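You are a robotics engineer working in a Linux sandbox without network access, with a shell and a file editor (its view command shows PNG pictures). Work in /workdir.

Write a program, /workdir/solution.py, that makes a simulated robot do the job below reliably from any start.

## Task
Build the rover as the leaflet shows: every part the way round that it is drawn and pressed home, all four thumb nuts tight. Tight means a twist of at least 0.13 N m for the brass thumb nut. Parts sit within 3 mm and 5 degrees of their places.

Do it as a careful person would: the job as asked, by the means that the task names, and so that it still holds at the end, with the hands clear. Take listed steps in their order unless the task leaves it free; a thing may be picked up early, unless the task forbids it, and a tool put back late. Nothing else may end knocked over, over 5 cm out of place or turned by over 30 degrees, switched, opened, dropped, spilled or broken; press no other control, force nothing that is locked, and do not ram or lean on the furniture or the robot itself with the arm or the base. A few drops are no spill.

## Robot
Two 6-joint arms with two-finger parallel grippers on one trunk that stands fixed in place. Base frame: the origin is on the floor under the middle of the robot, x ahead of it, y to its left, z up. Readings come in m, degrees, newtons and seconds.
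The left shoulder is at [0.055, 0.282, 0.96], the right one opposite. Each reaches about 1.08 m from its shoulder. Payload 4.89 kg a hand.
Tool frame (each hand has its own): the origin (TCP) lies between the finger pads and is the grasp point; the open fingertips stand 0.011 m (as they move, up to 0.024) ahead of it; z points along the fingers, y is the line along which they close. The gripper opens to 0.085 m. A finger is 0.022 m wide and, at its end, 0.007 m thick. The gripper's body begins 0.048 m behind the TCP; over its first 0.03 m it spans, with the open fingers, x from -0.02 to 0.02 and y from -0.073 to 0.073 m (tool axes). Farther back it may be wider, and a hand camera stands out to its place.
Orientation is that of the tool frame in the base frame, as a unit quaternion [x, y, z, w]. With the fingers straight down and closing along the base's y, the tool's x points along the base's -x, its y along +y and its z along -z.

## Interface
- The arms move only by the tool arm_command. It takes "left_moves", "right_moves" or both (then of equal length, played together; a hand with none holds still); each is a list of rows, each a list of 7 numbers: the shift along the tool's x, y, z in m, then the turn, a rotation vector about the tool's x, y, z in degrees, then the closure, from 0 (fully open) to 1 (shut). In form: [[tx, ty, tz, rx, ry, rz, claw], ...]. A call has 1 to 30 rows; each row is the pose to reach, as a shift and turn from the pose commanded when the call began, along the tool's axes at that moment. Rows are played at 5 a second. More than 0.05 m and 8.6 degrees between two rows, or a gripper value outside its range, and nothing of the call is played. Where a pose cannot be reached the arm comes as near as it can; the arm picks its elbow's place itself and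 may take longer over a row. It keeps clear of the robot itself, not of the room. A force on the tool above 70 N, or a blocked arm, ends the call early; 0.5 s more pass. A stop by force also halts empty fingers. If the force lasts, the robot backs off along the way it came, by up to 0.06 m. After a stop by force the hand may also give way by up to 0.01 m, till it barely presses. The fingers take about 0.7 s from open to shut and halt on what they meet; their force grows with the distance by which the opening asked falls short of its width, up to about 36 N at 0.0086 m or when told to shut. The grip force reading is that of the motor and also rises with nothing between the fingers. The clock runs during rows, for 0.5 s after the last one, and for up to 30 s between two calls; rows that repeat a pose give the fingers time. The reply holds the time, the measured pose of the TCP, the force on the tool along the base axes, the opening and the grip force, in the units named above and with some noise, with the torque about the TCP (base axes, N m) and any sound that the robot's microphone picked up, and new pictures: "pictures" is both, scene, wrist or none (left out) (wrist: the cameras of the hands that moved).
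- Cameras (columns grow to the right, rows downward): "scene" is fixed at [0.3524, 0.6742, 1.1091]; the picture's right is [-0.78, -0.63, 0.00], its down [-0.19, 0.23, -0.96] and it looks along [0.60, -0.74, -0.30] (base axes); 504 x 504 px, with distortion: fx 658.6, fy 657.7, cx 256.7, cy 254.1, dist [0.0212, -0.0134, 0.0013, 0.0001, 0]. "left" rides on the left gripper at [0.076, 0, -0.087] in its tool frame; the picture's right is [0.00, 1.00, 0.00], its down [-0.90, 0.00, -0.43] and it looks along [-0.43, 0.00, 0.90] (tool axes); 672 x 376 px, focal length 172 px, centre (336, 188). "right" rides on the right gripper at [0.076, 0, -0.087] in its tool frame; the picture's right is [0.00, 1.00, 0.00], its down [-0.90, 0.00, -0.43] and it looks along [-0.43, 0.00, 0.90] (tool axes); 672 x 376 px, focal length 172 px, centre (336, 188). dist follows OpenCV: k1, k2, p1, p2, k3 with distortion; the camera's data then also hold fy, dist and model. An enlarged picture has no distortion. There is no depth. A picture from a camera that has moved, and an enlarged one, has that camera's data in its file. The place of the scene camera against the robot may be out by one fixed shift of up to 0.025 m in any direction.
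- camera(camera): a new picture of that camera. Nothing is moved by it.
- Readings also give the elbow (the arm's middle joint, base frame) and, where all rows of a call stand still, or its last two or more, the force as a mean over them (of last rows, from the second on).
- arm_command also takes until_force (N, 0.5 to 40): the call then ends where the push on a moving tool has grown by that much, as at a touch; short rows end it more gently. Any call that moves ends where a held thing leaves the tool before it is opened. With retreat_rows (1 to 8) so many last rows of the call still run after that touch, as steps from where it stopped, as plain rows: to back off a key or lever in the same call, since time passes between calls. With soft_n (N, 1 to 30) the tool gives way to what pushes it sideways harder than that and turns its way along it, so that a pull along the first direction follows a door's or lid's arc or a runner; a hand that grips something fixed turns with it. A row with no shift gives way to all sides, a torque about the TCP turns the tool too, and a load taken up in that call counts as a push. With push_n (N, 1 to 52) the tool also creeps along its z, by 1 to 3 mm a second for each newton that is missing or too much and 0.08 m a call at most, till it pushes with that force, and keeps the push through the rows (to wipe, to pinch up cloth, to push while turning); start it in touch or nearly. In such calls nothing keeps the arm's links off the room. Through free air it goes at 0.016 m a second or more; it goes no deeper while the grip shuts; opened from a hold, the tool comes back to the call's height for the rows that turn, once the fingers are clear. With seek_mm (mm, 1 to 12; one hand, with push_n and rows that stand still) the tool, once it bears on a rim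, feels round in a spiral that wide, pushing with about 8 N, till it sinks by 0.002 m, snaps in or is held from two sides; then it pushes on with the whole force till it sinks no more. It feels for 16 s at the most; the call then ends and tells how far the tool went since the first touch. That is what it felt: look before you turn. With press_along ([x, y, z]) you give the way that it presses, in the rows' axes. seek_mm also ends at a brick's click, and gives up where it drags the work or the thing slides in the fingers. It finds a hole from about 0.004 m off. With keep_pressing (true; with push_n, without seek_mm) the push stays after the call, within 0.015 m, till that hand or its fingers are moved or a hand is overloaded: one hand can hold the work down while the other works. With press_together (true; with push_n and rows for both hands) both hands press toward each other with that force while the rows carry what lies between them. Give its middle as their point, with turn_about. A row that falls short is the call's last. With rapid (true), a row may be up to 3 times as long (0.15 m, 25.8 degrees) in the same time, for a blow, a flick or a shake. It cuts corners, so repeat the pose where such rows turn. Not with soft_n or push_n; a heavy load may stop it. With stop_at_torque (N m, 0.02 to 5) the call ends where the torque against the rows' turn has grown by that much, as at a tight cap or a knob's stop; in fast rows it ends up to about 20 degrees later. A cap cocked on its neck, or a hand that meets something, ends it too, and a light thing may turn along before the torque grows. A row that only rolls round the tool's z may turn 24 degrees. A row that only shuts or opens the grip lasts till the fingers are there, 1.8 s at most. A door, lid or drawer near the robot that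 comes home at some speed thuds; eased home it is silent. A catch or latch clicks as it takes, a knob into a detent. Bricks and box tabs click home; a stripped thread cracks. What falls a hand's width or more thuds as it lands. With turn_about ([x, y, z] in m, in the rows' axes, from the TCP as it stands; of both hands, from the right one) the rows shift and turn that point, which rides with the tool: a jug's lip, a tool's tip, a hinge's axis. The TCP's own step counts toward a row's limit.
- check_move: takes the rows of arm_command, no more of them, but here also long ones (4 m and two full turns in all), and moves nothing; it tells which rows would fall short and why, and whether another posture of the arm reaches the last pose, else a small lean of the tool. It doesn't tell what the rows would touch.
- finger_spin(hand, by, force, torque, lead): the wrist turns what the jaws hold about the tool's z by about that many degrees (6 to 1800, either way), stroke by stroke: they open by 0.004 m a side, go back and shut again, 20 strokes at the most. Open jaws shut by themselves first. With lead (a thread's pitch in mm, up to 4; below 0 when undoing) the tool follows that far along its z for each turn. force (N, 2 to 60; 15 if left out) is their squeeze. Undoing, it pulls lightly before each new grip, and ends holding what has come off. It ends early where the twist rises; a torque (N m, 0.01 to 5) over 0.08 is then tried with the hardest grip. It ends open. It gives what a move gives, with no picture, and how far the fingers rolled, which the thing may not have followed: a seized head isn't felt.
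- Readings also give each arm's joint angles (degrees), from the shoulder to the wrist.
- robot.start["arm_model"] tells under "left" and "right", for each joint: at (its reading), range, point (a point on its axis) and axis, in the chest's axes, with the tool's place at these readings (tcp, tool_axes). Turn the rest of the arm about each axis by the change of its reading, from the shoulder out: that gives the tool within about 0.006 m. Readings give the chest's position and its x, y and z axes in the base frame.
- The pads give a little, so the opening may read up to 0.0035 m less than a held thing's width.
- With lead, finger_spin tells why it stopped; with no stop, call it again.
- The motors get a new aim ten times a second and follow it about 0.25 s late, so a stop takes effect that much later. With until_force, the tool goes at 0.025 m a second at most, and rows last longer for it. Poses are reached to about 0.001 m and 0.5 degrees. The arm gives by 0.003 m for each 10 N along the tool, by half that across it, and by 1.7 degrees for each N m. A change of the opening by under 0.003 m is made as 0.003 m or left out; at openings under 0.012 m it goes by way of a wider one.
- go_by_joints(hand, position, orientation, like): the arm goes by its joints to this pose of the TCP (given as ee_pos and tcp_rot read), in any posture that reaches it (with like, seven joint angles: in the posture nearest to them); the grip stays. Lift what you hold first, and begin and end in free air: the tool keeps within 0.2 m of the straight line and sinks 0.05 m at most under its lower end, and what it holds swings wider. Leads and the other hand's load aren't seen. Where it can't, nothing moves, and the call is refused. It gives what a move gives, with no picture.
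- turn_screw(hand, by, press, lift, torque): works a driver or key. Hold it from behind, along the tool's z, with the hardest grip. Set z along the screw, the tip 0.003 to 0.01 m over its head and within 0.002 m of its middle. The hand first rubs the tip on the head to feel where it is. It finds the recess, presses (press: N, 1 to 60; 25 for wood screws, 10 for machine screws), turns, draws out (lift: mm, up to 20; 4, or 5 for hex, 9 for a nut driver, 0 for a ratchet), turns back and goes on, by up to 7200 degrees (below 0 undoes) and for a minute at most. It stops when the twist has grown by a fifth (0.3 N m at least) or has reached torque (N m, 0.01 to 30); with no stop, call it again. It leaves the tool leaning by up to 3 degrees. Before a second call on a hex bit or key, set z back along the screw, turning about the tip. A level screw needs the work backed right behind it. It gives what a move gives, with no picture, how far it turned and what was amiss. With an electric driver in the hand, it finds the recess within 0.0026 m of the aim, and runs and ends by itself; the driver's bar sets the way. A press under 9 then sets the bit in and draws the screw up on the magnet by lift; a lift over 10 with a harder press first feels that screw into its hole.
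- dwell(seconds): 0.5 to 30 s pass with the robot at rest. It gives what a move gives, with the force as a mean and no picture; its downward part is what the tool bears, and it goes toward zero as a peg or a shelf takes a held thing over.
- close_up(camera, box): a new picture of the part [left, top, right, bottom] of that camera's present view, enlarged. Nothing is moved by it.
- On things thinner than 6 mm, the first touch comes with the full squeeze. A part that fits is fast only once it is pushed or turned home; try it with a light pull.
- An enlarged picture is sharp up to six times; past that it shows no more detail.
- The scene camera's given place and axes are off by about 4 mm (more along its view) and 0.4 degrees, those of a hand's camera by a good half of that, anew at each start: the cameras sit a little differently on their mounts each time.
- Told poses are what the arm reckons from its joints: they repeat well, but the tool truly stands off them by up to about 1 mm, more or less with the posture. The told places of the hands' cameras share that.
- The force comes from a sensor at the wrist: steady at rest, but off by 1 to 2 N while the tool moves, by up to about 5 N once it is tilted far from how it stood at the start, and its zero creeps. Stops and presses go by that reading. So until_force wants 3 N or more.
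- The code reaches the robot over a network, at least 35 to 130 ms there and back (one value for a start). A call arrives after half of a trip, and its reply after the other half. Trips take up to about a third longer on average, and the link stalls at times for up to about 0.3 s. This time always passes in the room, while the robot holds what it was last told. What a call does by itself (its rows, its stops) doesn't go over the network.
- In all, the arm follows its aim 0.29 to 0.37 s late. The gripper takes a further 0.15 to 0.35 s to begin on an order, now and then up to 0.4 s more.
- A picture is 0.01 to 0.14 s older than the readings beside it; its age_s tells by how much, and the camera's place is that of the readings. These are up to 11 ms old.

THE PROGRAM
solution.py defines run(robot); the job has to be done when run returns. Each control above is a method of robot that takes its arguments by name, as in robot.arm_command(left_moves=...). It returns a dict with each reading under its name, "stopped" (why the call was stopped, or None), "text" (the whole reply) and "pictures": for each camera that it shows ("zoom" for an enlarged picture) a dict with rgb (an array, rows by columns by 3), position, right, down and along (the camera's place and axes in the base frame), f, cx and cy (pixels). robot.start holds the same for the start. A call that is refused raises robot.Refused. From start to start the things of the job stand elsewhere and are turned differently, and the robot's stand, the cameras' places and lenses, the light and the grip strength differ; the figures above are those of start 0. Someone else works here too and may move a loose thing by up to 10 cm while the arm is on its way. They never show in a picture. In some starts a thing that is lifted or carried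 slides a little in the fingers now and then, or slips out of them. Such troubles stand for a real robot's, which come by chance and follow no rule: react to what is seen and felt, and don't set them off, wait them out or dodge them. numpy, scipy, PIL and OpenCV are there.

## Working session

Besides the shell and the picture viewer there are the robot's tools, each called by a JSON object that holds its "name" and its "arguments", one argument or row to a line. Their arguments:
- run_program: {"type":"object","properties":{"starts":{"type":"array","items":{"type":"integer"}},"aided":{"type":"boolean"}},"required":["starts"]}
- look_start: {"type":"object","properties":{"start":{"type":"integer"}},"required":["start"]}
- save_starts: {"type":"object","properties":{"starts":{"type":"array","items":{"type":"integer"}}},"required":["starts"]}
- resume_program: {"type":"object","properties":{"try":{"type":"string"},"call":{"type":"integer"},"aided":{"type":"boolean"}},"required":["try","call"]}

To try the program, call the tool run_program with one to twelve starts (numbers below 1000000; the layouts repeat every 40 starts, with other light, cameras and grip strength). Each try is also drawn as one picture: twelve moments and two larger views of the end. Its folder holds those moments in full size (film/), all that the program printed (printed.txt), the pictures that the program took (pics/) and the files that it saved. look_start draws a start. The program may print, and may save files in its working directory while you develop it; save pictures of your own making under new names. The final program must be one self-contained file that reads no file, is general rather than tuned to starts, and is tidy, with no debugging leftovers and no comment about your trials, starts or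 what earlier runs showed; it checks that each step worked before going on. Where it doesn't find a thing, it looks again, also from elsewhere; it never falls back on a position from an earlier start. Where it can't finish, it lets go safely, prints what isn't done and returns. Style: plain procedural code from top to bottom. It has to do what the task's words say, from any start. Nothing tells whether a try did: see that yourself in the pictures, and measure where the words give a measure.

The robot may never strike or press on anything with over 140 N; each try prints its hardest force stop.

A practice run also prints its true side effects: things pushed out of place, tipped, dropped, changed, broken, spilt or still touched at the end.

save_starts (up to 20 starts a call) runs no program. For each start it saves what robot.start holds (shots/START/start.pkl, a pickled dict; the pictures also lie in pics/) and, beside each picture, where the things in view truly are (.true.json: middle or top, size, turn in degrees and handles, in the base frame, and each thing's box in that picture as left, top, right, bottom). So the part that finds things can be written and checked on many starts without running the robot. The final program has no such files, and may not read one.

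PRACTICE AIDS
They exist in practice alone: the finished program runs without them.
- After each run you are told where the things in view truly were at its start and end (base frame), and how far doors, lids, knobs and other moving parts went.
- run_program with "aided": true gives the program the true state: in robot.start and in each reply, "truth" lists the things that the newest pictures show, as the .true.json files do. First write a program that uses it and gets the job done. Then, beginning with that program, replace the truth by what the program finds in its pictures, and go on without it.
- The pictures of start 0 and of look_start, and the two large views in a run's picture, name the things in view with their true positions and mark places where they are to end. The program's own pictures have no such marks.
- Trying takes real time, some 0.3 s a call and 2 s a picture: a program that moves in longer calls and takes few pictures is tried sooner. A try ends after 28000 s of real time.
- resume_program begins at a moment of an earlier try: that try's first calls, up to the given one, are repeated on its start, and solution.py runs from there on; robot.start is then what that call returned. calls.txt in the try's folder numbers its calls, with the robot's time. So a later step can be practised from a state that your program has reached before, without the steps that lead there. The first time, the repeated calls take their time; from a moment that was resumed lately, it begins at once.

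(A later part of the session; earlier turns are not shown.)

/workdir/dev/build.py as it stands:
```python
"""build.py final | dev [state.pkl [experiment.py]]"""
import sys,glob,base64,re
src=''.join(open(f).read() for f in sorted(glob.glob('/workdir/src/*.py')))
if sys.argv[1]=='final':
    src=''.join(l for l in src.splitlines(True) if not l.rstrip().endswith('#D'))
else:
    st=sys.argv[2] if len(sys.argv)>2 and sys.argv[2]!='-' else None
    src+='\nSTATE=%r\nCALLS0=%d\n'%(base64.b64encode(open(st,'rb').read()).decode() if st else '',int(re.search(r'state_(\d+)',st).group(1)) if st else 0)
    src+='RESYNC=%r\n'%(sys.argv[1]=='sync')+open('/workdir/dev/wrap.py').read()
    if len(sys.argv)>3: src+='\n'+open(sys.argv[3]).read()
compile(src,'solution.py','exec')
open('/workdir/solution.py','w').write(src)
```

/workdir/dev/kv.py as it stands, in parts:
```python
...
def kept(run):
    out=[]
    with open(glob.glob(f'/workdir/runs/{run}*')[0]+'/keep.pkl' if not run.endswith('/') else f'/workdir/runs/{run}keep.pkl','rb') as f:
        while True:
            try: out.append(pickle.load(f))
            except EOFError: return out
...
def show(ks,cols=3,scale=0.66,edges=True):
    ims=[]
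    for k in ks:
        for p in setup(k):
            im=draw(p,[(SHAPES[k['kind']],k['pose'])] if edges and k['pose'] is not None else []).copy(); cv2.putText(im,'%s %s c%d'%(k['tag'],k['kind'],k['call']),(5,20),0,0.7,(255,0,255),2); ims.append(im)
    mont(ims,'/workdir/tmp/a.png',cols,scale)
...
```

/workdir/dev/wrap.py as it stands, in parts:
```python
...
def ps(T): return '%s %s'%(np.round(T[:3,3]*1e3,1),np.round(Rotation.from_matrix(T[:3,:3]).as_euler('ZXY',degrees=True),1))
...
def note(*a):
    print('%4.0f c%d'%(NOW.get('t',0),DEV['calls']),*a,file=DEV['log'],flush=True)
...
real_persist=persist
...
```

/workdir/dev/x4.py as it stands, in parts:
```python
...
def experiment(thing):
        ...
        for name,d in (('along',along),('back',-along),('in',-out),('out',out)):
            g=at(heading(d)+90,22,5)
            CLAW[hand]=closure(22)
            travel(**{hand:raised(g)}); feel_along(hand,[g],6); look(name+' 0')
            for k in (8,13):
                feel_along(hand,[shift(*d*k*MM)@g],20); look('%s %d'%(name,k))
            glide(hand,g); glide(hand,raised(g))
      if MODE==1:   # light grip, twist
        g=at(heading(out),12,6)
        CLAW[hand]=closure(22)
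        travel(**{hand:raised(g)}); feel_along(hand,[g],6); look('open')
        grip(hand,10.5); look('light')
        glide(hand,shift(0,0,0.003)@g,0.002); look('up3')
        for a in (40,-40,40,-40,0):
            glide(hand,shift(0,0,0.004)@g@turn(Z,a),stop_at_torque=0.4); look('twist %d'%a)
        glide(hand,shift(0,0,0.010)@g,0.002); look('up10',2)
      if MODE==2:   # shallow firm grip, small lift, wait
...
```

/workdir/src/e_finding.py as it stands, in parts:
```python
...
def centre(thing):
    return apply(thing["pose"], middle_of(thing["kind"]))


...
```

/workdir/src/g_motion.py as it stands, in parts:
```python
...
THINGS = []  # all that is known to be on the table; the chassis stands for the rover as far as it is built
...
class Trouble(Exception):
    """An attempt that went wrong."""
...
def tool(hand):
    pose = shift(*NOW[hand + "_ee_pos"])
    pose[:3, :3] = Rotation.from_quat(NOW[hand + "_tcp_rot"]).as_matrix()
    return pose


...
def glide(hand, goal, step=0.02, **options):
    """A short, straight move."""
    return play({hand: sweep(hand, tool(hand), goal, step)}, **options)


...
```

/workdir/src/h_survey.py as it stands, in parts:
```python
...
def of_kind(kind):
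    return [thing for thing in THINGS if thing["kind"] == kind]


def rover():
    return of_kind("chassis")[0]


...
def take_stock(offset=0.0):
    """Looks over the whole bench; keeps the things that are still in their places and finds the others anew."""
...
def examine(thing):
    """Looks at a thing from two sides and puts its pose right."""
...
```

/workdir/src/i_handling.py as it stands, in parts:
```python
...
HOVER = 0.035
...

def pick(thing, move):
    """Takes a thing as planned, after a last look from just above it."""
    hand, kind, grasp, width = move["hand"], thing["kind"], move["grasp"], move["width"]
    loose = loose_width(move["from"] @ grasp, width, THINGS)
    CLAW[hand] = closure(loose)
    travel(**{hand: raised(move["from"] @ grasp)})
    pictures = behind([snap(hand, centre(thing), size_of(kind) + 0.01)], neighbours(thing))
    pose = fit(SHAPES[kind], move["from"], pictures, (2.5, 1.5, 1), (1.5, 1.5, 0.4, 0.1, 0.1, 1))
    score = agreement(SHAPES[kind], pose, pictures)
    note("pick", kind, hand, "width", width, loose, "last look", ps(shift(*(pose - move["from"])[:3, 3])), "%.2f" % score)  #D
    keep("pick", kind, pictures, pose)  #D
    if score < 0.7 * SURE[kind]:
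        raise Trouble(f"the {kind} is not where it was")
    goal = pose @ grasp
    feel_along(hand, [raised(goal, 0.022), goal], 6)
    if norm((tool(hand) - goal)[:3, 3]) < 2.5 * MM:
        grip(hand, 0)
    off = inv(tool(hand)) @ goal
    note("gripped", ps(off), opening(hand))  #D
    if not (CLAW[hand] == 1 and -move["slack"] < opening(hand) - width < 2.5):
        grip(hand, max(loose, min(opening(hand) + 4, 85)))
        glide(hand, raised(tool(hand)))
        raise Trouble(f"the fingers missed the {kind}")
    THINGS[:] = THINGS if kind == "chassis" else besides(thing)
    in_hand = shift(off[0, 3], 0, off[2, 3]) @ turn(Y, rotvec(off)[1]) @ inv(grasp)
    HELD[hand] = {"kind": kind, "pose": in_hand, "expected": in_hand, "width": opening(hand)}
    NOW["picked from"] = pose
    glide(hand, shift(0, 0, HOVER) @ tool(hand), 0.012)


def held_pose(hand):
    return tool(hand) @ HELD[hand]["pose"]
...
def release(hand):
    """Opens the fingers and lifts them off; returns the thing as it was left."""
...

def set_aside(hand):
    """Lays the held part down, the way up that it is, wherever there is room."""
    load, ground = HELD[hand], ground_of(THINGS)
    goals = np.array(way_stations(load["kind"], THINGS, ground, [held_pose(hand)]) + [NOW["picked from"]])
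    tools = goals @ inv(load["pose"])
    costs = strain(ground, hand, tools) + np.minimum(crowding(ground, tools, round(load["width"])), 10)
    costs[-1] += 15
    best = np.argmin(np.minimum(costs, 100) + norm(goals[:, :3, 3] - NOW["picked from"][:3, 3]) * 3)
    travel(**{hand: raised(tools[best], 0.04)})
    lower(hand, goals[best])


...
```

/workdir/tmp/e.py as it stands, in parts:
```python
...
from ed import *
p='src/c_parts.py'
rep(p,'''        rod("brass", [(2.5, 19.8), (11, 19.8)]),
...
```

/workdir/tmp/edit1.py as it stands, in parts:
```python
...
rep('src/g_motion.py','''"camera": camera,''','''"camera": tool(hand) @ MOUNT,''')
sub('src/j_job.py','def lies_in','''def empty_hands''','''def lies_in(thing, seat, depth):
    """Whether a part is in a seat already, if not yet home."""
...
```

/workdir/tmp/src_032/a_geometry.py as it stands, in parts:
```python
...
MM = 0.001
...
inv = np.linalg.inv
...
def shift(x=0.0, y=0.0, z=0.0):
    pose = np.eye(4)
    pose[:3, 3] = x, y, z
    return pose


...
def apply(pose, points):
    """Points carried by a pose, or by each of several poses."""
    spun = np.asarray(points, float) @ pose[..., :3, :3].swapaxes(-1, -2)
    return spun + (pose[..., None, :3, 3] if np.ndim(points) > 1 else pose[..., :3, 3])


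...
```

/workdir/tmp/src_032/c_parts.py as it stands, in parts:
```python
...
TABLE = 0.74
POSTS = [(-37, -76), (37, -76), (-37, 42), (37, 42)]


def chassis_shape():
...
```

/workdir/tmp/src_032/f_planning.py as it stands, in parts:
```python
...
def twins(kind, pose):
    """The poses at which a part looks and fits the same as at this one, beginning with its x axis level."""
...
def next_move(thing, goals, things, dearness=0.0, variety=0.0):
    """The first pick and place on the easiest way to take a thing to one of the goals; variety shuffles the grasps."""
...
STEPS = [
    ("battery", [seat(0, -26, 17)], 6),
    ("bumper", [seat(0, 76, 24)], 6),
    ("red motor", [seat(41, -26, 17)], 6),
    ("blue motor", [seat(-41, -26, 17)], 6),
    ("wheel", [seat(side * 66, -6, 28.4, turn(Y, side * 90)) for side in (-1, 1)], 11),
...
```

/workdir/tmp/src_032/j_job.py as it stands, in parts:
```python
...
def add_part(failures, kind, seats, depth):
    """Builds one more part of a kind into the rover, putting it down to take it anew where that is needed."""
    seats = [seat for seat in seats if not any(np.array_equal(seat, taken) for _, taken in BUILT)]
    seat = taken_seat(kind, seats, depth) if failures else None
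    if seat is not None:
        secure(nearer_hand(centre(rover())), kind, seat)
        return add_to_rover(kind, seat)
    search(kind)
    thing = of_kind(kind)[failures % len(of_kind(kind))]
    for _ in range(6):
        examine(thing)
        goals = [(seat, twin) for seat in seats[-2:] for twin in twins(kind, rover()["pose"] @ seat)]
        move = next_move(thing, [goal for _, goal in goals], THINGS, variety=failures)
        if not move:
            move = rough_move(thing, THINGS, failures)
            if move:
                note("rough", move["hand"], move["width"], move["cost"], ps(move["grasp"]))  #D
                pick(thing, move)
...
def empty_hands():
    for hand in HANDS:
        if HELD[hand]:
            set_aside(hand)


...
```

View /workdir/tmp/a.png

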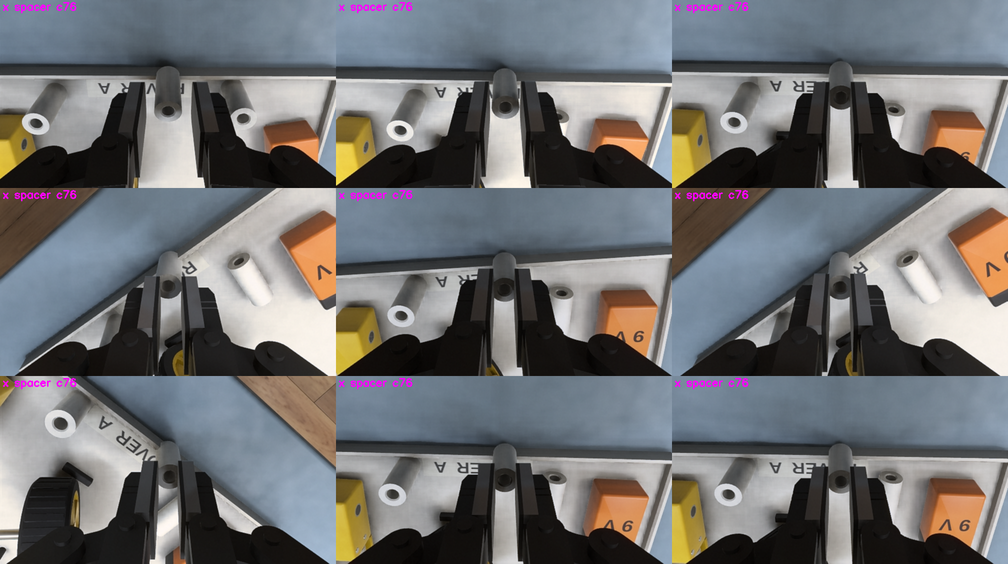

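```bash
cd /workdir && sed -i 's/^MODE=.*/MODE=2/; s/g=at(heading(out),12,6)/g=at(heading(out),12,9)/' dev/x4.py && python dev/build.py dev runs/035_start57/state_48.pkl dev/x4.py
```

```text
(no output)
```

{"name": "resume_program", "arguments": {
  "try": "035_start57",
  "call": 48
}}

```text
start 57: the program ran to its end; ended at 119 s after 21 calls; force stops 0; side effects: none; picture: runs/038_start57/film.png
truly, at the start (base frame, m): rover chassis middle [0.751, 0.003, 0.767], turned 85.0 degrees; orange nine volt battery middle [0.653, 0.33, 0.753], turned -78.0 degrees; white spacer middle [0.609, 0.191, 0.759], turned 100.0 degrees; white spacer middle [0.598, 0.255, 0.761], turned -23.0 degrees; white spacer middle [0.606, 0.291, 0.759], turned 179.0 degrees; white spacer middle [0.825, 0.159, 0.759], turned -60.0 degrees; teal deck middle [0.809, 0.272, 0.764], turned 172.0 degrees; red-ended gear motor middle [0.657, 0.162, 0.756], turned -90.0 degrees; rover wheel middle [0.657, 0.218, 0.773], turned -97.0 degrees; blue-ended gear motor middle [0.644, -0.189, 0.756], turned -80.0 degrees; rover wheel middle [0.657, -0.258, 0.773], turned -89.0 degrees; red bumper middle [0.652, -0.122, 0.747], turned 156.0 degrees; brass thumb nut middle [0.823, -0.159, 0.745], turned 117.0 degrees; brass thumb nut middle [0.807, -0.211, 0.75], turned 67.0 degrees; brass thumb nut middle [0.77, -0.313, 0.75], turned 51.0 degrees; brass thumb nut middle [0.846, -0.369, 0.75], turned 128.0 degrees
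truly, at the end (base frame, m): rover chassis middle [0.751, 0.003, 0.767], turned 85.0 degrees; orange nine volt battery middle [0.645, 0.331, 0.753], turned -93.0 degrees; white spacer middle [0.585, 0.217, 0.746], turned -15.0 degrees; white spacer middle [0.616, 0.264, 0.759], turned -25.0 degrees; white spacer middle [0.628, 0.299, 0.759], turned 178.0 degrees; white spacer middle [0.745, 0.17, 0.759], turned -85.0 degrees; teal deck middle [0.773, 0.28, 0.763], turned 179.0 degrees; red-ended gear motor middle [0.648, 0.177, 0.756], turned -94.0 degrees; rover wheel middle [0.675, 0.231, 0.773], turned 179.0 degrees; blue-ended gear motor middle [0.644, -0.189, 0.756], turned -80.0 degrees; rover wheel middle [0.657, -0.258, 0.773], turned -89.0 degrees; red bumper middle [0.652, -0.122, 0.747], turned 156.0 degrees; brass thumb nut middle [0.823, -0.159, 0.745], turned 117.0 degrees; brass thumb nut middle [0.807, -0.211, 0.75], turned 67.0 degrees; brass thumb nut middle [0.77, -0.313, 0.75], turned 51.0 degrees; brass thumb nut middle [0.846, -0.369, 0.75], turned 128.0 degrees
```

```bash
cd /workdir && cut -c1-200 runs/038_start57/log.txt | grep -v dwell; cd dev && python - <<'E'
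from kv import *
show(kept('038_start57/'),4,0.5,False)
E
```

```text
  77 c50   >  {'left_moves': 8, 'until_force': 6} F[0.4, 0.3, -0.7] T[-0.05, 0.06, -0.01] o21.9 
  78 c51 open [596.8 255.6 789.7] [   0.3   -0.1 -179.9] [ 0.2  0.3 -0.5] [-0.05, 0.03, -0.01] 21.9
  81 c54 firm [595.8 255.  789.9] [   0.3    0.5 -179.4] [-2.2 -0.7 -0.1] [0.05, -0.1, 0.01] 13.6
  82 c56   >  {'left_moves': 3} F[-0.6, -0.6, -0.6] T[0.08, -0.05, -0.01] o0.0 stopped in row 3: the held thing left the tool
  83 c57 up5 [597.3 255.1 793.8] [  0.3  -0.5 179.7] [ 0.5 -0.3 -0.5] [0.03, 0.06, 0.01] 0.0
  89 c59 wait [597.4 255.1 794. ] [  0.3  -0.5 179.5] [ 0.6 -0.6 -1. ] [0.08, 0.08, 0.0] 0.0
 100 c61 wait [597.4 255.1 794. ] [  0.3  -0.5 179.5] [ 0.6  0.  -0.4] [0.0, 0.07, 0.0] 0.0
 102 c64 up10 [596.4 255.8 800.2] [   0.3    0.  -179.8] [ 0.3 -1.  -0.3] [0.14, 0.05, 0.0] 0.0
 108 c66 wait [596.4 255.8 800.2] [   0.3   -0.1 -179.8] [ 0.  -1.  -0.3] [0.12, 0.01, 0.0] 0.0
 119 c68 wait [596.4 255.8 800.2] [   0.3    0.  -179.8] [ 0.1 -0.7 -0.7] [0.1, 0.02, 0.01] 0.0
 119 c69 END cpu 2 real 139
```

View /workdir/tmp/a.png

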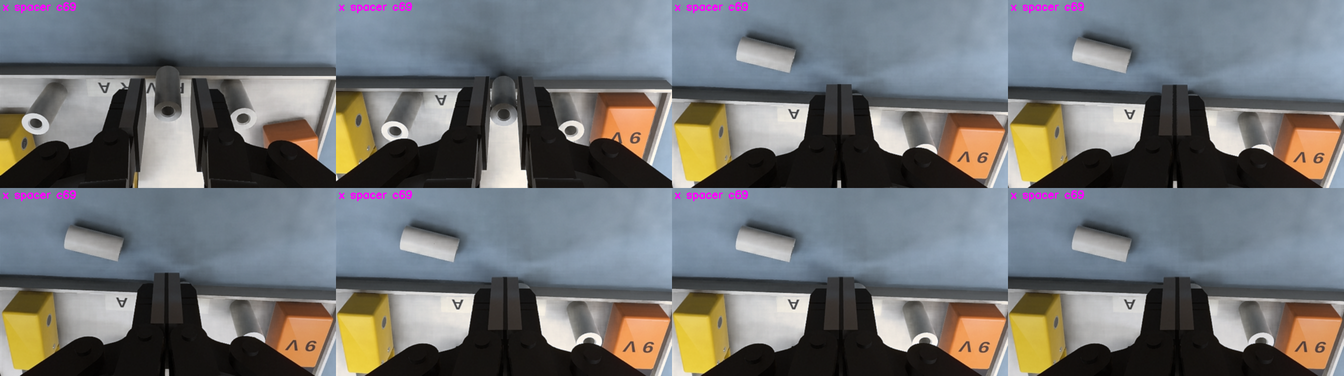

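```bash
cd /workdir && cat dev/ed.py && cp -r src tmp/src_038 && python - <<'E'
import sys; sys.path.insert(0,'dev')
def rep(f,a,b):
    p='/workdir/src/'+f; s=open(p).read(); assert s.count(a)==1,(f,a,s.count(a)); open(p,'w').write(s.replace(a,b))
rep('i_handling.py','def pick(thing, move):','def pick(thing, move, lift=HOVER):')
rep('i_handling.py','''    glide(hand, shift(0, 0, HOVER) @ tool(hand), 0.012)


def held_pose''','''    glide(hand, shift(0, 0, lift) @ tool(hand), 0.012)


def held_pose''')
rep('i_handling.py','''def set_aside(hand):''','''def wedged(thing):
    """Whether a part stands astride a tray's rim and is sunk onto it."""
    trays = [tray["pose"] for tray in THINGS if "tray" in tray["kind"]]
    off_rim = min(abs((abs(apply(inv(tray), centre(thing))[:2]) - RIM).max()) for tray in trays)
    upright = thing["kind"] == "spacer" and abs(thing["pose"][2, 2]) > 0.93
    return upright and off_rim < 4.5 * MM and centre(thing)[2] < TABLE + 0.023


def tug(thing, move):
    """Pulls at a wedged part, by so little that the tray is not carried off with it."""
    pick(thing, move, 0.018)
    glide(move["hand"], shift(0, 0, -0.014) @ tool(move["hand"]), 0.012)
    THINGS.append(release(move["hand"]))


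def set_aside(hand):''')
rep('c_parts.py','''POSTS = [(-37, -76), (37, -76), (-37, 42), (37, 42)]
''','''POSTS = [(-37, -76), (37, -76), (-37, 42), (37, 42)]
RIM = np.array([0.1083, 0.1383])  # from a tray's middle to the middle of its rims
''')
rep('j_job.py','''    thing = of_kind(kind)[failures % len(of_kind(kind))]
''','''    loose = [thing for thing in of_kind(kind) if not wedged(thing)] or of_kind(kind)
    thing = loose[failures % len(loose)]
''')
rep('j_job.py','''        pick(thing, move)
        if move["goal"] is not None:''','''        if wedged(thing):
            tug(thing, move)
            raise Trouble(f"the {kind} was wedged on a tray's rim")
        pick(thing, move)
        if move["goal"] is not None:''')
E
cat > dev/x5.py <<'E'
def experiment():
    real_persist(get_bearings)
    for n in range(4):
        try:
            empty_hands()
            if n: take_stock()
            tray=of_kind('white tray')[0]; note('tray',ps(tray['pose']))
            def rim(t): return abs((abs(apply(inv(tray["pose"]), centre(t))[:2]) - RIM).max())
            thing=min(of_kind('spacer'),key=rim)
            examine(thing); note('wedged',wedged(thing),rim(thing))
            if not wedged(thing): break
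            move=next_move(thing,twins('spacer',rover()['pose']@STEPS[5][1][0]),THINGS,variety=n)
            note(ps(move['from']@move['grasp']))
            tug(thing,move)
        except Trouble as t: note('TROUBLE',t)
E
python dev/build.py dev - dev/x5.py
```

```text
def sub(p, a, b, new):
    s=open(p).read(); i=s.index(a); j=s.index(b,i) if b else len(s); open(p,'w').write(s[:i]+new+s[j:])
def rep(p, a, b):
    s=open(p).read(); assert s.count(a)==1,(s.count(a),a); open(p,'w').write(s.replace(a,b))
```

{"name": "run_program", "arguments": {
  "starts": [25,65,105]
}}

```text
start 25: the program ran to its end; ended at 142 s after 102 calls; force stops 0; side effects: none; picture: runs/039_start25/film.png
truly, at the start (base frame, m): rover chassis middle [0.79, 0.1, 0.767], turned -87.0 degrees; orange nine volt battery middle [0.788, 0.422, 0.753], turned -117.0 degrees; white spacer middle [0.706, 0.357, 0.759], turned 112.0 degrees; white spacer middle [0.721, 0.202, 0.746], turned 78.0 degrees; white spacer middle [0.983, 0.435, 0.754], turned 159.0 degrees; white spacer middle [0.766, 0.233, 0.761], turned 158.0 degrees; teal deck middle [0.907, 0.348, 0.764], turned 0.0 degrees; red-ended gear motor middle [0.757, 0.262, 0.756], turned -90.0 degrees; rover wheel middle [0.757, 0.318, 0.773], turned -93.0 degrees; blue-ended gear motor middle [0.76, -0.042, 0.751], turned -119.0 degrees; rover wheel middle [0.757, -0.158, 0.773], turned -88.0 degrees; red bumper middle [0.84, -0.135, 0.756], turned -90.0 degrees; brass thumb nut middle [0.916, -0.051, 0.745], turned -65.0 degrees; brass thumb nut middle [0.872, -0.051, 0.745], turned -5.0 degrees; brass thumb nut middle [0.722, -0.253, 0.75], turned -88.0 degrees; brass thumb nut middle [1.069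, -0.169, 0.745], turned 25.0 degrees
truly, at the end (base frame, m): rover chassis middle [0.79, 0.1, 0.767], turned -87.0 degrees; orange nine volt battery middle [0.757, 0.338, 0.753], turned -92.0 degrees; white spacer middle [0.717, 0.287, 0.752], turned 115.0 degrees; white spacer middle [0.728, 0.169, 0.746], turned 167.0 degrees; white spacer middle [0.983, 0.435, 0.754], turned 159.0 degrees; white spacer middle [0.767, 0.211, 0.761], turned 162.0 degrees; teal deck middle [0.898, 0.341, 0.764], turned 9.0 degrees; red-ended gear motor middle [0.755, 0.25, 0.756], turned -86.0 degrees; rover wheel middle [0.757, 0.298, 0.774], turned 82.0 degrees; blue-ended gear motor middle [0.76, -0.042, 0.751], turned -119.0 degrees; rover wheel middle [0.757, -0.158, 0.773], turned -88.0 degrees; red bumper middle [0.84, -0.135, 0.756], turned -90.0 degrees; brass thumb nut middle [0.916, -0.051, 0.745], turned -65.0 degrees; brass thumb nut middle [0.872, -0.051, 0.745], turned -5.0 degrees; brass thumb nut middle [0.722, -0.253, 0.75], turned -88.0 degrees; brass thumb nut middle [1.069, -0.169, 0.745], turned 25.0 degrees

start 65: the program ran to its end; ended at 148 s after 105 calls; force stops 1, the hardest at 70 N; side effects: none; picture: runs/039_start65/film.png
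truly, at the start (base frame, m): rover chassis middle [0.79, 0.1, 0.767], turned -87.0 degrees; orange nine volt battery middle [0.788, 0.422, 0.753], turned -117.0 degrees; white spacer middle [0.706, 0.357, 0.759], turned 112.0 degrees; white spacer middle [0.721, 0.202, 0.746], turned 78.0 degrees; white spacer middle [0.983, 0.435, 0.754], turned 159.0 degrees; white spacer middle [0.766, 0.233, 0.761], turned 158.0 degrees; teal deck middle [0.907, 0.348, 0.764], turned 0.0 degrees; red-ended gear motor middle [0.757, 0.262, 0.756], turned -90.0 degrees; rover wheel middle [0.757, 0.318, 0.773], turned -93.0 degrees; blue-ended gear motor middle [0.76, -0.042, 0.751], turned -119.0 degrees; rover wheel middle [0.757, -0.158, 0.773], turned -88.0 degrees; red bumper middle [0.84, -0.135, 0.756], turned -90.0 degrees; brass thumb nut middle [0.916, -0.051, 0.745], turned -65.0 degrees; brass thumb nut middle [0.872, -0.051, 0.745], turned -5.0 degrees; brass thumb nut middle [0.722, -0.253, 0.75], turned -88.0 degrees; brass thumb nut middle [1.069, -0.169, 0.745], turned 25.0 degrees
truly, at the end (base frame, m): rover chassis middle [0.79, 0.1, 0.767], turned -87.0 degrees; orange nine volt battery middle [0.769, 0.385, 0.753], turned -115.0 degrees; white spacer middle [0.666, 0.281, 0.746], turned 165.0 degrees; white spacer middle [0.72, 0.188, 0.746], turned 19.0 degrees; white spacer middle [0.983, 0.435, 0.754], turned 159.0 degrees; white spacer middle [0.762, 0.209, 0.763], turned 164.0 degrees; teal deck middle [0.899, 0.329, 0.764], turned 4.0 degrees; red-ended gear motor middle [0.752, 0.257, 0.756], turned -81.0 degrees; rover wheel middle [0.751, 0.283, 0.773], turned 5.0 degrees; blue-ended gear motor middle [0.76, -0.042, 0.751], turned -119.0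 degrees; rover wheel middle [0.757, -0.158, 0.773], turned -88.0 degrees; red bumper middle [0.84, -0.135, 0.756], turned -90.0 degrees; brass thumb nut middle [0.916, -0.051, 0.745], turned -65.0 degrees; brass thumb nut middle [0.872, -0.051, 0.745], turned -5.0 degrees; brass thumb nut middle [0.722, -0.253, 0.75], turned -88.0 degrees; red driver board middle [0.848, -0.257, 0.756], turned 97.0 degrees

start 105: the program ran to its end; ended at 161 s after 108 calls; force stops 2, the hardest at 70 N; side effects: none; picture: runs/039_start105/film.png
truly, at the start (base frame, m): rover chassis middle [0.79, 0.1, 0.767], turned -87.0 degrees; orange nine volt battery middle [0.788, 0.422, 0.753], turned -117.0 degrees; white spacer middle [0.706, 0.357, 0.759], turned 112.0 degrees; white spacer middle [0.721, 0.202, 0.746], turned 78.0 degrees; white spacer middle [0.983, 0.435, 0.754], turned 159.0 degrees; white spacer middle [0.766, 0.23, 0.761], turned 158.0 degrees; teal deck middle [0.907, 0.348, 0.764], turned 0.0 degrees; red-ended gear motor middle [0.757, 0.262, 0.756], turned -90.0 degrees; rover wheel middle [0.757, 0.318, 0.773], turned -93.0 degrees; blue-ended gear motor middle [0.76, -0.042, 0.751], turned -119.0 degrees; rover wheel middle [0.757, -0.158, 0.773], turned -88.0 degrees; red bumper middle [0.84, -0.135, 0.756], turned -90.0 degrees; brass thumb nut middle [0.916, -0.051, 0.745], turned -65.0 degrees; brass thumb nut middle [0.872, -0.051, 0.745], turned -5.0 degrees; brass thumb nut middle [0.722, -0.253, 0.75], turned -88.0 degrees; brass thumb nut middle [1.069, -0.169, 0.745], turned 25.0 degrees
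truly, at the end (base frame, m): rover chassis middle [0.79, 0.1, 0.767], turned -87.0 degrees; orange nine volt battery middle [0.756, 0.332, 0.753], turned -86.0 degrees; white spacer middle [0.712, 0.25, 0.751], turned -20.0 degrees; white spacer middle [0.729, 0.16, 0.746], turned 2.0 degrees; white spacer middle [0.983, 0.435, 0.754], turned 159.0 degrees; white spacer middle [0.765, 0.212, 0.763], turned 163.0 degrees; teal deck middle [0.891, 0.339, 0.764], turned 7.0 degrees; red-ended gear motor middle [0.752, 0.245, 0.756], turned -79.0 degrees; rover wheel middle [0.757, 0.26, 0.773], turned 9.0 degrees; blue-ended gear motor middle [0.76, -0.042, 0.751], turned -119.0 degrees; rover wheel middle [0.757, -0.158, 0.773], turned -88.0 degrees; red bumper middle [0.84, -0.135, 0.756], turned -90.0 degrees; brass thumb nut middle [0.916, -0.051, 0.745], turned -65.0 degrees; brass thumb nut middle [0.872, -0.051, 0.745], turned -5.0 degrees; brass thumb nut middle [0.722, -0.253, 0.75], turned -88.0 degrees; brass thumb nut middle [1.069, -0.169, 0.745], turned 25.0 degrees
```

```bash
cd /workdir; for s in 25 65 105; do echo == $s; cut -c1-170 runs/039_start$s/log.txt | grep -E "wedged|TROUBLE|tray|gripped|examine spacer|stopped|END|c[0-9]+ \[" | tail -24; done
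```

```text
== 25
  32 c43 tray [834.4 339.4 740. ] [-89.8   0.   -0. ]
  72 c48 examine spacer [766.  232.8 763.1] [-8.2 -7.  -0.8] -> [765.7 233.6 760.3] [-4.9 -6.9 -0.7] [0.49 0.49 0.49]
  72 c48 wedged True 0.0015377986044528696
  72 c48 [765.7 230.7 781. ] [ 90.6   0.  172. ]
  81 c52 gripped [-0.7  0.3  0.9] [ 0.2 -0.   0.1] 13.6
  82 c53   >  {'left_moves': 2} F[0.0, -0.2, 0.0] T[0.05, 0.03, 0.0] o0.0 stopped in row 2: the held thing left the tool
  84 c54 TROUBLE the spacer slipped in the fingers
 117 c86 examine spacer [765.8 211.7 758.1] [7.6 1.6 2.4] -> [766.6 210.8 760.3] [-18.    3.9   4.4] [0.46 0.46]
 124 c90 examine spacer [981.7 435.3 753.4] [-4.1  0.3  1.6] -> [982.2 435.4 753.6] [-3.1 -0.  -0. ] [0.46 0.46 0.46]
 131 c94 examine spacer [835.4 101.3 752.3] [93.8 -2.3 94.3] -> [835.4 101.3 752.3] [93.8 -2.3 94.3] [0.]
 136 c98 examine spacer [708.4 281.7 752.5] [24.   9.  94.8] -> [716.4 287.4 751.6] [25.2 -0.  90. ] [0.21 0.43 0.43]
 136 c98 tray [828.9 338.  740. ] [-89.3   0.    0. ]
 142 c102 examine spacer [982.2 435.4 753.6] [-3.1 -0.  -0. ] -> [982.5 435.4 753.2] [ 2.8 -0.  -0. ] [0.46 0.46 0.46]
 142 c102 wedged False 0.017016233703868483
 142 c102 END cpu 69 real 328
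== 65
  68 c47 examine spacer [982.1 434.  754.6] [ 1.  -0.   1.2] -> [982.3 435.7 753.7] [-6.6 -0.   0. ] [0.47 0.47 0.47]
  75 c51 examine spacer [718.7 199.  743.7] [78.3  4.4 92.9] -> [720.2 202.4 746.5] [77.4 -0.  90. ] [0.41 0.42 0.42]
  80 c55 examine spacer [764.4 232.5 756.3] [12.9 -0.4 -0.7] -> [765.9 233.8 759.9] [-0.7 -7.3 -0.2] [0.28 0.49 0.5 ]
  80 c55 tray [835.1 340.8 740. ] [-90.   0.   0.]
  86 c59 examine spacer [765.9 233.8 759.9] [-0.7 -7.3 -0.2] -> [765.6 234.2 759.9] [ 4.4 -6.6  0.8] [0.48 0.48 0.48]
  86 c59 wedged True 0.0015770870702753875
  86 c59 [765.5 233.1 781.6] [ 87.9   0.  171.7]
  96 c63   >  {'left_moves': 1} F[-0.8, -0.3, -0.3] T[0.04, -0.13, 0.0] o0.0 stopped in row 1: the held thing left the tool
  96 c63 gripped [-0.4  0.7  2.1] [ 0.1 -0.3 -0. ] 0.0
  97 c64   >  {'left_moves': 1} F[-0.2, -0.3, 0.2] T[0.01, -0.03, 0.01] o0.0 stops so far: 1, the hardest at 70 N | stopped in row 1: the force on the tool passed its lim
  98 c65 TROUBLE the fingers missed the spacer
 134 c97 examine spacer [665.2 279.5 746.2] [76.2 -5.  91.4] -> [665.1 281.2 746.1] [75.2 -0.  90. ] [0.42 0.42 0.42]
 141 c101 examine spacer [720.1 186.7 747.7] [91.6 -7.2 92.9] -> [719.6 188.8 746.1] [90.9 -0.  90. ] [0.41 0.41 0.41]
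 141 c101 tray [830.7 342.4 740. ] [-89.8   0.    0. ]
 148 c105 examine spacer [982.8 434.2 753.8] [ 2.2 -0.2 -0.1] -> [982.5 435.8 753. ] [ 2.5  0.  -0. ] [0.45 0.45 0.45]
 148 c105 wedged False 0.01709674529393254
 148 c105 END cpu 73 real 354
== 105
  68 c48 examine spacer [767.2 234.3 761. ] [ 1.5 -6.7  0.4] -> [765.8 233.9 760.1] [-1.  -7.3 -0.2] [0.48 0.47 0.48]
  68 c48 tray [835.6 340.3 740. ] [-90.4   0.    0. ]
  74 c52 examine spacer [765.8 233.9 760.1] [-1.  -7.3 -0.2] -> [765.8 234.  760.2] [-0.6 -7.  -0.1] [0.5  0.49 0.49]
  74 c52 wedged True 0.0015128685144007586
  74 c52 [765.8 231.3 779.5] [ 90.5   0.  172. ]
  84 c56 gripped [ 0.  -0.8  0.2] [ 0.  -0.1  0.2] 13.299999999999999
  86 c58   >  {'left_moves': 2} F[-0.1, -0.2, 0.1] T[0.02, -0.03, 0.01] o0.0 stopped in row 1: the held thing left the tool
  86 c59   > dwell {'seconds': 1} stops so far: 1, the hardest at 70 N | stopped: the force on the tool passed its limit at 70 N (the readings are from after the stop)
  86 c59 TROUBLE the spacer slipped in the fingers
  87 c60 TROUBLE the arm did not get there
 122 c92 examine spacer [729.1 160.3 747.2] [90.3 -8.8 90.5] -> [728.7 160.8 746.2] [90.5 -0.  90. ] [0.41 0.41 0.41]
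 132 c100 examine spacer [767.5 214.1 754.2] [4.7 2.4 1.2] -> [765.  212.5 762.2] [ -1.4   3.3 -11.3] [0.21 0.45]
 141 c104 tray [831.4 330.6 740. ] [-87.3   0.    0. ]
 161 c108 examine spacer [765.  212.5 762.2] [ -1.4   3.3 -11.3] -> [765.3 212.6 761.9] [  3.5   2.4 -11.8] [0.5  0.32 0.34]
 161 c108 wedged False 0.005471812049557392
 161 c108 END cpu 84 real 389
```

```bash
cd /workdir && cat src/d_vision.py | sed -n 1,191p
```

```text
# ---------------------------------------------------------------- fitting shapes to pictures

MOUNT = np.array([[0, -0.9024, -0.4308, 0.076], [1, 0, 0, 0], [0, -0.4308, 0.9024, -0.087], [0, 0, 0, 1.0]])
CORRECTION = {hand: np.eye(4) for hand in HANDS}

# Per colour: log red/green, log blue/green, log lightness, and how much that lightness varies.
PALETTE = {
    "red": (0.8, 0.0, 4.7, 9),
    "orange": (0.47, -0.55, 4.9, 9),
    "amber": (0.42, -0.9, 4.9, 9),
    "yellow": (0.16, -0.92, 5.0, 9),
    "brass": (0.14, -0.66, 5.0, 9),
    "blue": (-0.35, 0.55, 4.6, 9),
    "teal": (-0.62, 0.07, 5.0, 9),
    "tan": (0.15, -0.16, 5.1, 0.6),
    "white": (0.0, -0.01, 5.35, 0.45),
    "steel": (0.02, -0.03, 4.9, 9),
    "black": (-0.02, 0.04, 4.0, 0.5),
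    "": (0.0, 0.0, 4.9, 9),
}
COLOURS = list(PALETTE)
TINTS = np.array(list(PALETTE.values()))[:, :3]
BLACK, NOTHING = COLOURS.index("black"), COLOURS.index("")
TABLE_TINT = np.array([-0.13, 0.11])
GLARE = 5.42


def lens(picture):
    """The camera's pose for a picture."""
    return picture["camera"] @ CORRECTION[picture["hand"]]


def pixels(picture, points):
    """Where points, given in the camera's frame, fall in the picture."""
    return points[..., :2] / np.maximum(points[..., 2:], 0.005) * picture["f"] + picture["centre"]


def inside(picture, spots, border=3):
    return ((spots > border) & (spots < np.array(picture["rgb"].shape[1::-1]) - border)).all(-1)


def sample(image, spots):
    spots = (spots - 0.5).astype(np.float32)
    return cv2.remap(image, spots[..., 0], spots[..., 1], cv2.INTER_LINEAR, borderMode=cv2.BORDER_REPLICATE)


def tint(rgb):
    logs = np.log(rgb + np.float32(12))
    return np.stack([logs[..., 0] - logs[..., 1], logs[..., 2] - logs[..., 1], np.log(rgb.mean(-1) + np.float32(12))], -1)


def likeness(tints, colour):
    """How well tints suit a colour, from 0 to 1."""
    red, blue, light, spread = PALETTE[colour]
    strength = np.hypot(red, blue)
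    off = (tints[..., :2] - [red, blue]) @ turn(Z, heading([red, blue]))[:2, :2]
    if strength > 0.4:
        off[..., 1] *= strength / np.maximum(strength + off[..., 0], strength)
        off[..., 0] = np.minimum(off[..., 0], 0)
    darker = tints[..., 2] - light
    darker = np.maximum(darker, 0) if colour == "black" else np.minimum(darker, 0)
    widths = 0.06 + strength * np.array([0.25, 0.07])
    like = np.exp(-0.5 * (((off / widths) ** 2).sum(-1) + (darker / spread) ** 2))
    return np.maximum(like, 0.8 * (tints[..., 2] > GLARE)) if colour == "brass" else like


def outline(solids, eye, step):
    """Points on the edges that show from the eye: place, direction, and colour and facing on either side."""
    ends = np.vstack([solid["corners"][solid["edges"]] for solid in solids])
    sides = np.vstack([solid["sides"] for solid in solids])
    front = np.einsum("eij,ej->ei", sides, eye - ends[:, 0]) > 0
    ends = ends[(front[:, 0] != front[:, 1]) | (front[:, 0] & np.concatenate([solid["crisp"] for solid in solids]))]
    along = ends[:, 1] - ends[:, 0]
    total = np.concatenate([[0], np.cumsum(norm(np.cross(along, unit(ends[:, 0] - eye))))])
    place = np.interp(np.arange(step / 2, total[-1], step), total, np.arange(len(total)))
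    edge = np.minimum(place.astype(int), len(ends) - 1)
    points, along = ends[edge, 0] + along[edge] * (place - edge)[:, None], unit(along[edge])
    across = unit(np.cross(points - eye, along))
    rays = unit(points - eye + across * np.array([-0.12, 0, 0.12])[:, None, None] * MM)
    depth, which, facing = (v.reshape(3, len(points), -1) for v in cast(solids, eye, rays.reshape(-1, 3)))
    depth = np.minimum(depth[..., 0], 9.0)
    colour = np.array([COLOURS.index(solid["colour"]) for solid in solids] + [NOTHING])[which[::2, :, 0]]
    flush = (colour[0] == colour[1]) & ((facing[0] * facing[2]).sum(1) > 0.6) & (abs(depth[0] - depth[2]) < MM)
    shows = (depth[1] > norm(points - eye) - 0.2 * MM) & ~flush
    return points[shows], across[shows], colour.T[shows], facing[::2].swapaxes(0, 1)[shows]


def edges_in(picture, solids, pose, spacing):
    """The unhidden outline of solids at a pose, in the camera's frame, with the step in tint expected across it."""
    camera = lens(picture)
    to_camera = inv(camera) @ pose
    distance = np.median([norm(apply(to_camera, solid["middle"])) for solid in solids])
    points, across, colour, facing = outline(solids, inv(to_camera)[:3, 3], spacing * distance / picture["f"])
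    points, across = apply(to_camera, points), across @ to_camera[:3, :3].T
    spots = pixels(picture, points)
    keep = inside(picture, spots) & (points[:, 2] > 0.02)
    for blocker, where in picture["blockers"]:
        seen_from = inv(where) @ camera
        for aside in (-0.7 * MM, 0.7 * MM):
            rays = unit(points[keep] + aside * across[keep]) @ seen_from[:3, :3].T
            keep[keep] = cast(blocker, seen_from[:3, 3], rays)[0] > norm(points[keep]) + 0.3 * MM
    points, across, spots, colour, upward = points[keep], across[keep], spots[keep], colour[keep], facing[keep] @ pose[2, :3]
    step = TINTS[colour[:, 1]] - TINTS[colour[:, 0]]
    dark = colour == BLACK
    step[:, 2] = np.where(dark[:, 0] != dark[:, 1], 1.0 * dark[:, 0] - dark[:, 1], 0)
    alike = colour[:, 0] == colour[:, 1]
    step[alike, 2] = 0.7 * np.diff(np.maximum(upward[alike], 0))[:, 0]
    along = np.cross(across, points)
    tangent = unit(pixels(picture, points + 1e-3 * along) - spots)
    return {"points": points, "spots": spots, "normals": tangent[:, ::-1] * [-1, 1], "colour": colour, "step": step}


def profiles(picture, edges, reach):
    """Across each edge point: offsets in pixels, and how well a real edge there suits the expected one."""
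    offsets = np.arange(-reach - 2, reach + 2.1, 0.5)
    spots = edges["spots"][:, None] + edges["normals"][:, None] * offsets[:, None]
    along = edges["normals"][:, None, ::-1] * [1, -1]
    rgb = sum(sample(picture["rgb"], spots + k * along) for k in (-1.5, 0, 1.5)) / 3
    slope = norm(rgb[:, 6:-2] - rgb[:, 2:-6]) / 2
    tints = tint(rgb)
    step = tints[:, 8:] - tints[:, :-8]
    sure = np.clip(norm(edges["step"]) / 0.35, 0, 1)[:, None]
    step[..., 2] *= np.where(abs(edges["step"][:, 2:]) > 0.1, 1, 0.4)
    suits = np.clip(0.25 + 1.5 * (unit(step) * unit(edges["step"])[:, None]).sum(-1), 0.05, 1)
    suits = np.maximum(suits, 0.7 * (np.maximum(tints[:, 8:, 2], tints[:, :-8, 2]) > GLARE))
    peak = np.zeros(slope.shape)
    peak[:, 1:-1] = (slope[:, 1:-1] >= slope[:, :-2]) & (slope[:, 1:-1] > slope[:, 2:])
    bend = np.minimum(np.roll(slope, 1, 1) - 2 * slope + np.roll(slope, -1, 1), -1e-6)
    exact = offsets[4:-4] + 0.25 * np.clip((np.roll(slope, 1, 1) - np.roll(slope, -1, 1)) / bend, -1, 1)
    faint = np.maximum(slope - 0.8, 0)
    return exact, peak * faint / (faint + 3) * (sure * suits + (1 - sure) * 0.6)


def nudge(twist):
    """The pose for a small shift (m) and turn (radians)."""
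    return shift(*twist[:3]) @ turn(twist[3:], np.degrees(1))


def carried(pose):
    """The matrix that carries a small shift and turn from a pose's own axes into those it is given in."""
    spin = pose[:3, :3]
    return np.block([[spin, np.cross(pose[:3, 3], spin.T).T], [np.zeros((3, 3)), spin]])


def edge_term(picture, solids, pose, reach, spacing=5):
    """Edge candidates for a picture, and how each point's offset changes as the solids move before the camera."""
    edges = edges_in(picture, solids, pose, spacing)
    points, normals = edges["points"], edges["normals"]
    if len(points) < 5:
        return None
    depth = points[:, 2:]
    pull = np.hstack([normals, -(normals * points[:, :2]).sum(1, keepdims=True) / depth]) * picture["f"] / depth
    scale = max(1.0, reach * picture["f"] / np.median(depth))
    offsets, worth = profiles(picture, edges, int(min(max(scale, 3), 40)))
    return {"slopes": np.hstack([pull, np.cross(points, pull)]), "offsets": offsets, "worth": worth, "scale": scale}


def best_step(terms, stiffness, rest):
    """Robust least squares: the unknowns that bring the edge points onto edges, held toward rest by stiffness."""
    step = np.zeros(len(rest))
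    for narrow in (0.7, 0.5, 0.35, 0.25, 0.2):
        weights, pulls = stiffness.copy(), stiffness @ (rest - step)
        for term in terms:
            width = max(term["scale"] * narrow, 0.9)
            gaps = term["offsets"] - (term["slopes"] @ step)[:, None]
            worth = term["worth"] * np.exp(-0.5 * (gaps / width) ** 2)
            best = np.arange(len(gaps)), worth.argmax(1)
            weighed = term["slopes"].T * worth[best] / width**2 * 0.3
            weights += weighed @ term["slopes"]
            pulls += weighed @ gaps[best]
        step += np.linalg.solve(weights, pulls)
    return step


def fit(solids, pose, pictures, reaches=(4, 2, 1), spread=(20, 20, 20, 30, 30, 30), axes=None):
    """The pose, near the given one, at which the solids suit the pictures; spread (mm, degrees) is along axes."""
    axes = placed(np.eye(4) if axes is None else axes, pose[:3, 3])
    stiffness = np.diag(1 / (np.array(spread) * np.repeat([MM, np.radians(1)], 3)) ** 2)
    gone = np.zeros(6)
    for reach in reaches:
        terms = []
        for picture in pictures:
            term = edge_term(picture, solids, pose, reach * MM)
            if term:
                terms.append({**term, "slopes": term["slopes"] @ carried(inv(lens(picture)) @ axes)})
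        step = best_step(terms, stiffness, -gone)
        pose, gone = axes @ nudge(step) @ inv(axes) @ pose, gone + step
        axes = placed(axes, pose[:3, 3])
    return pose
```

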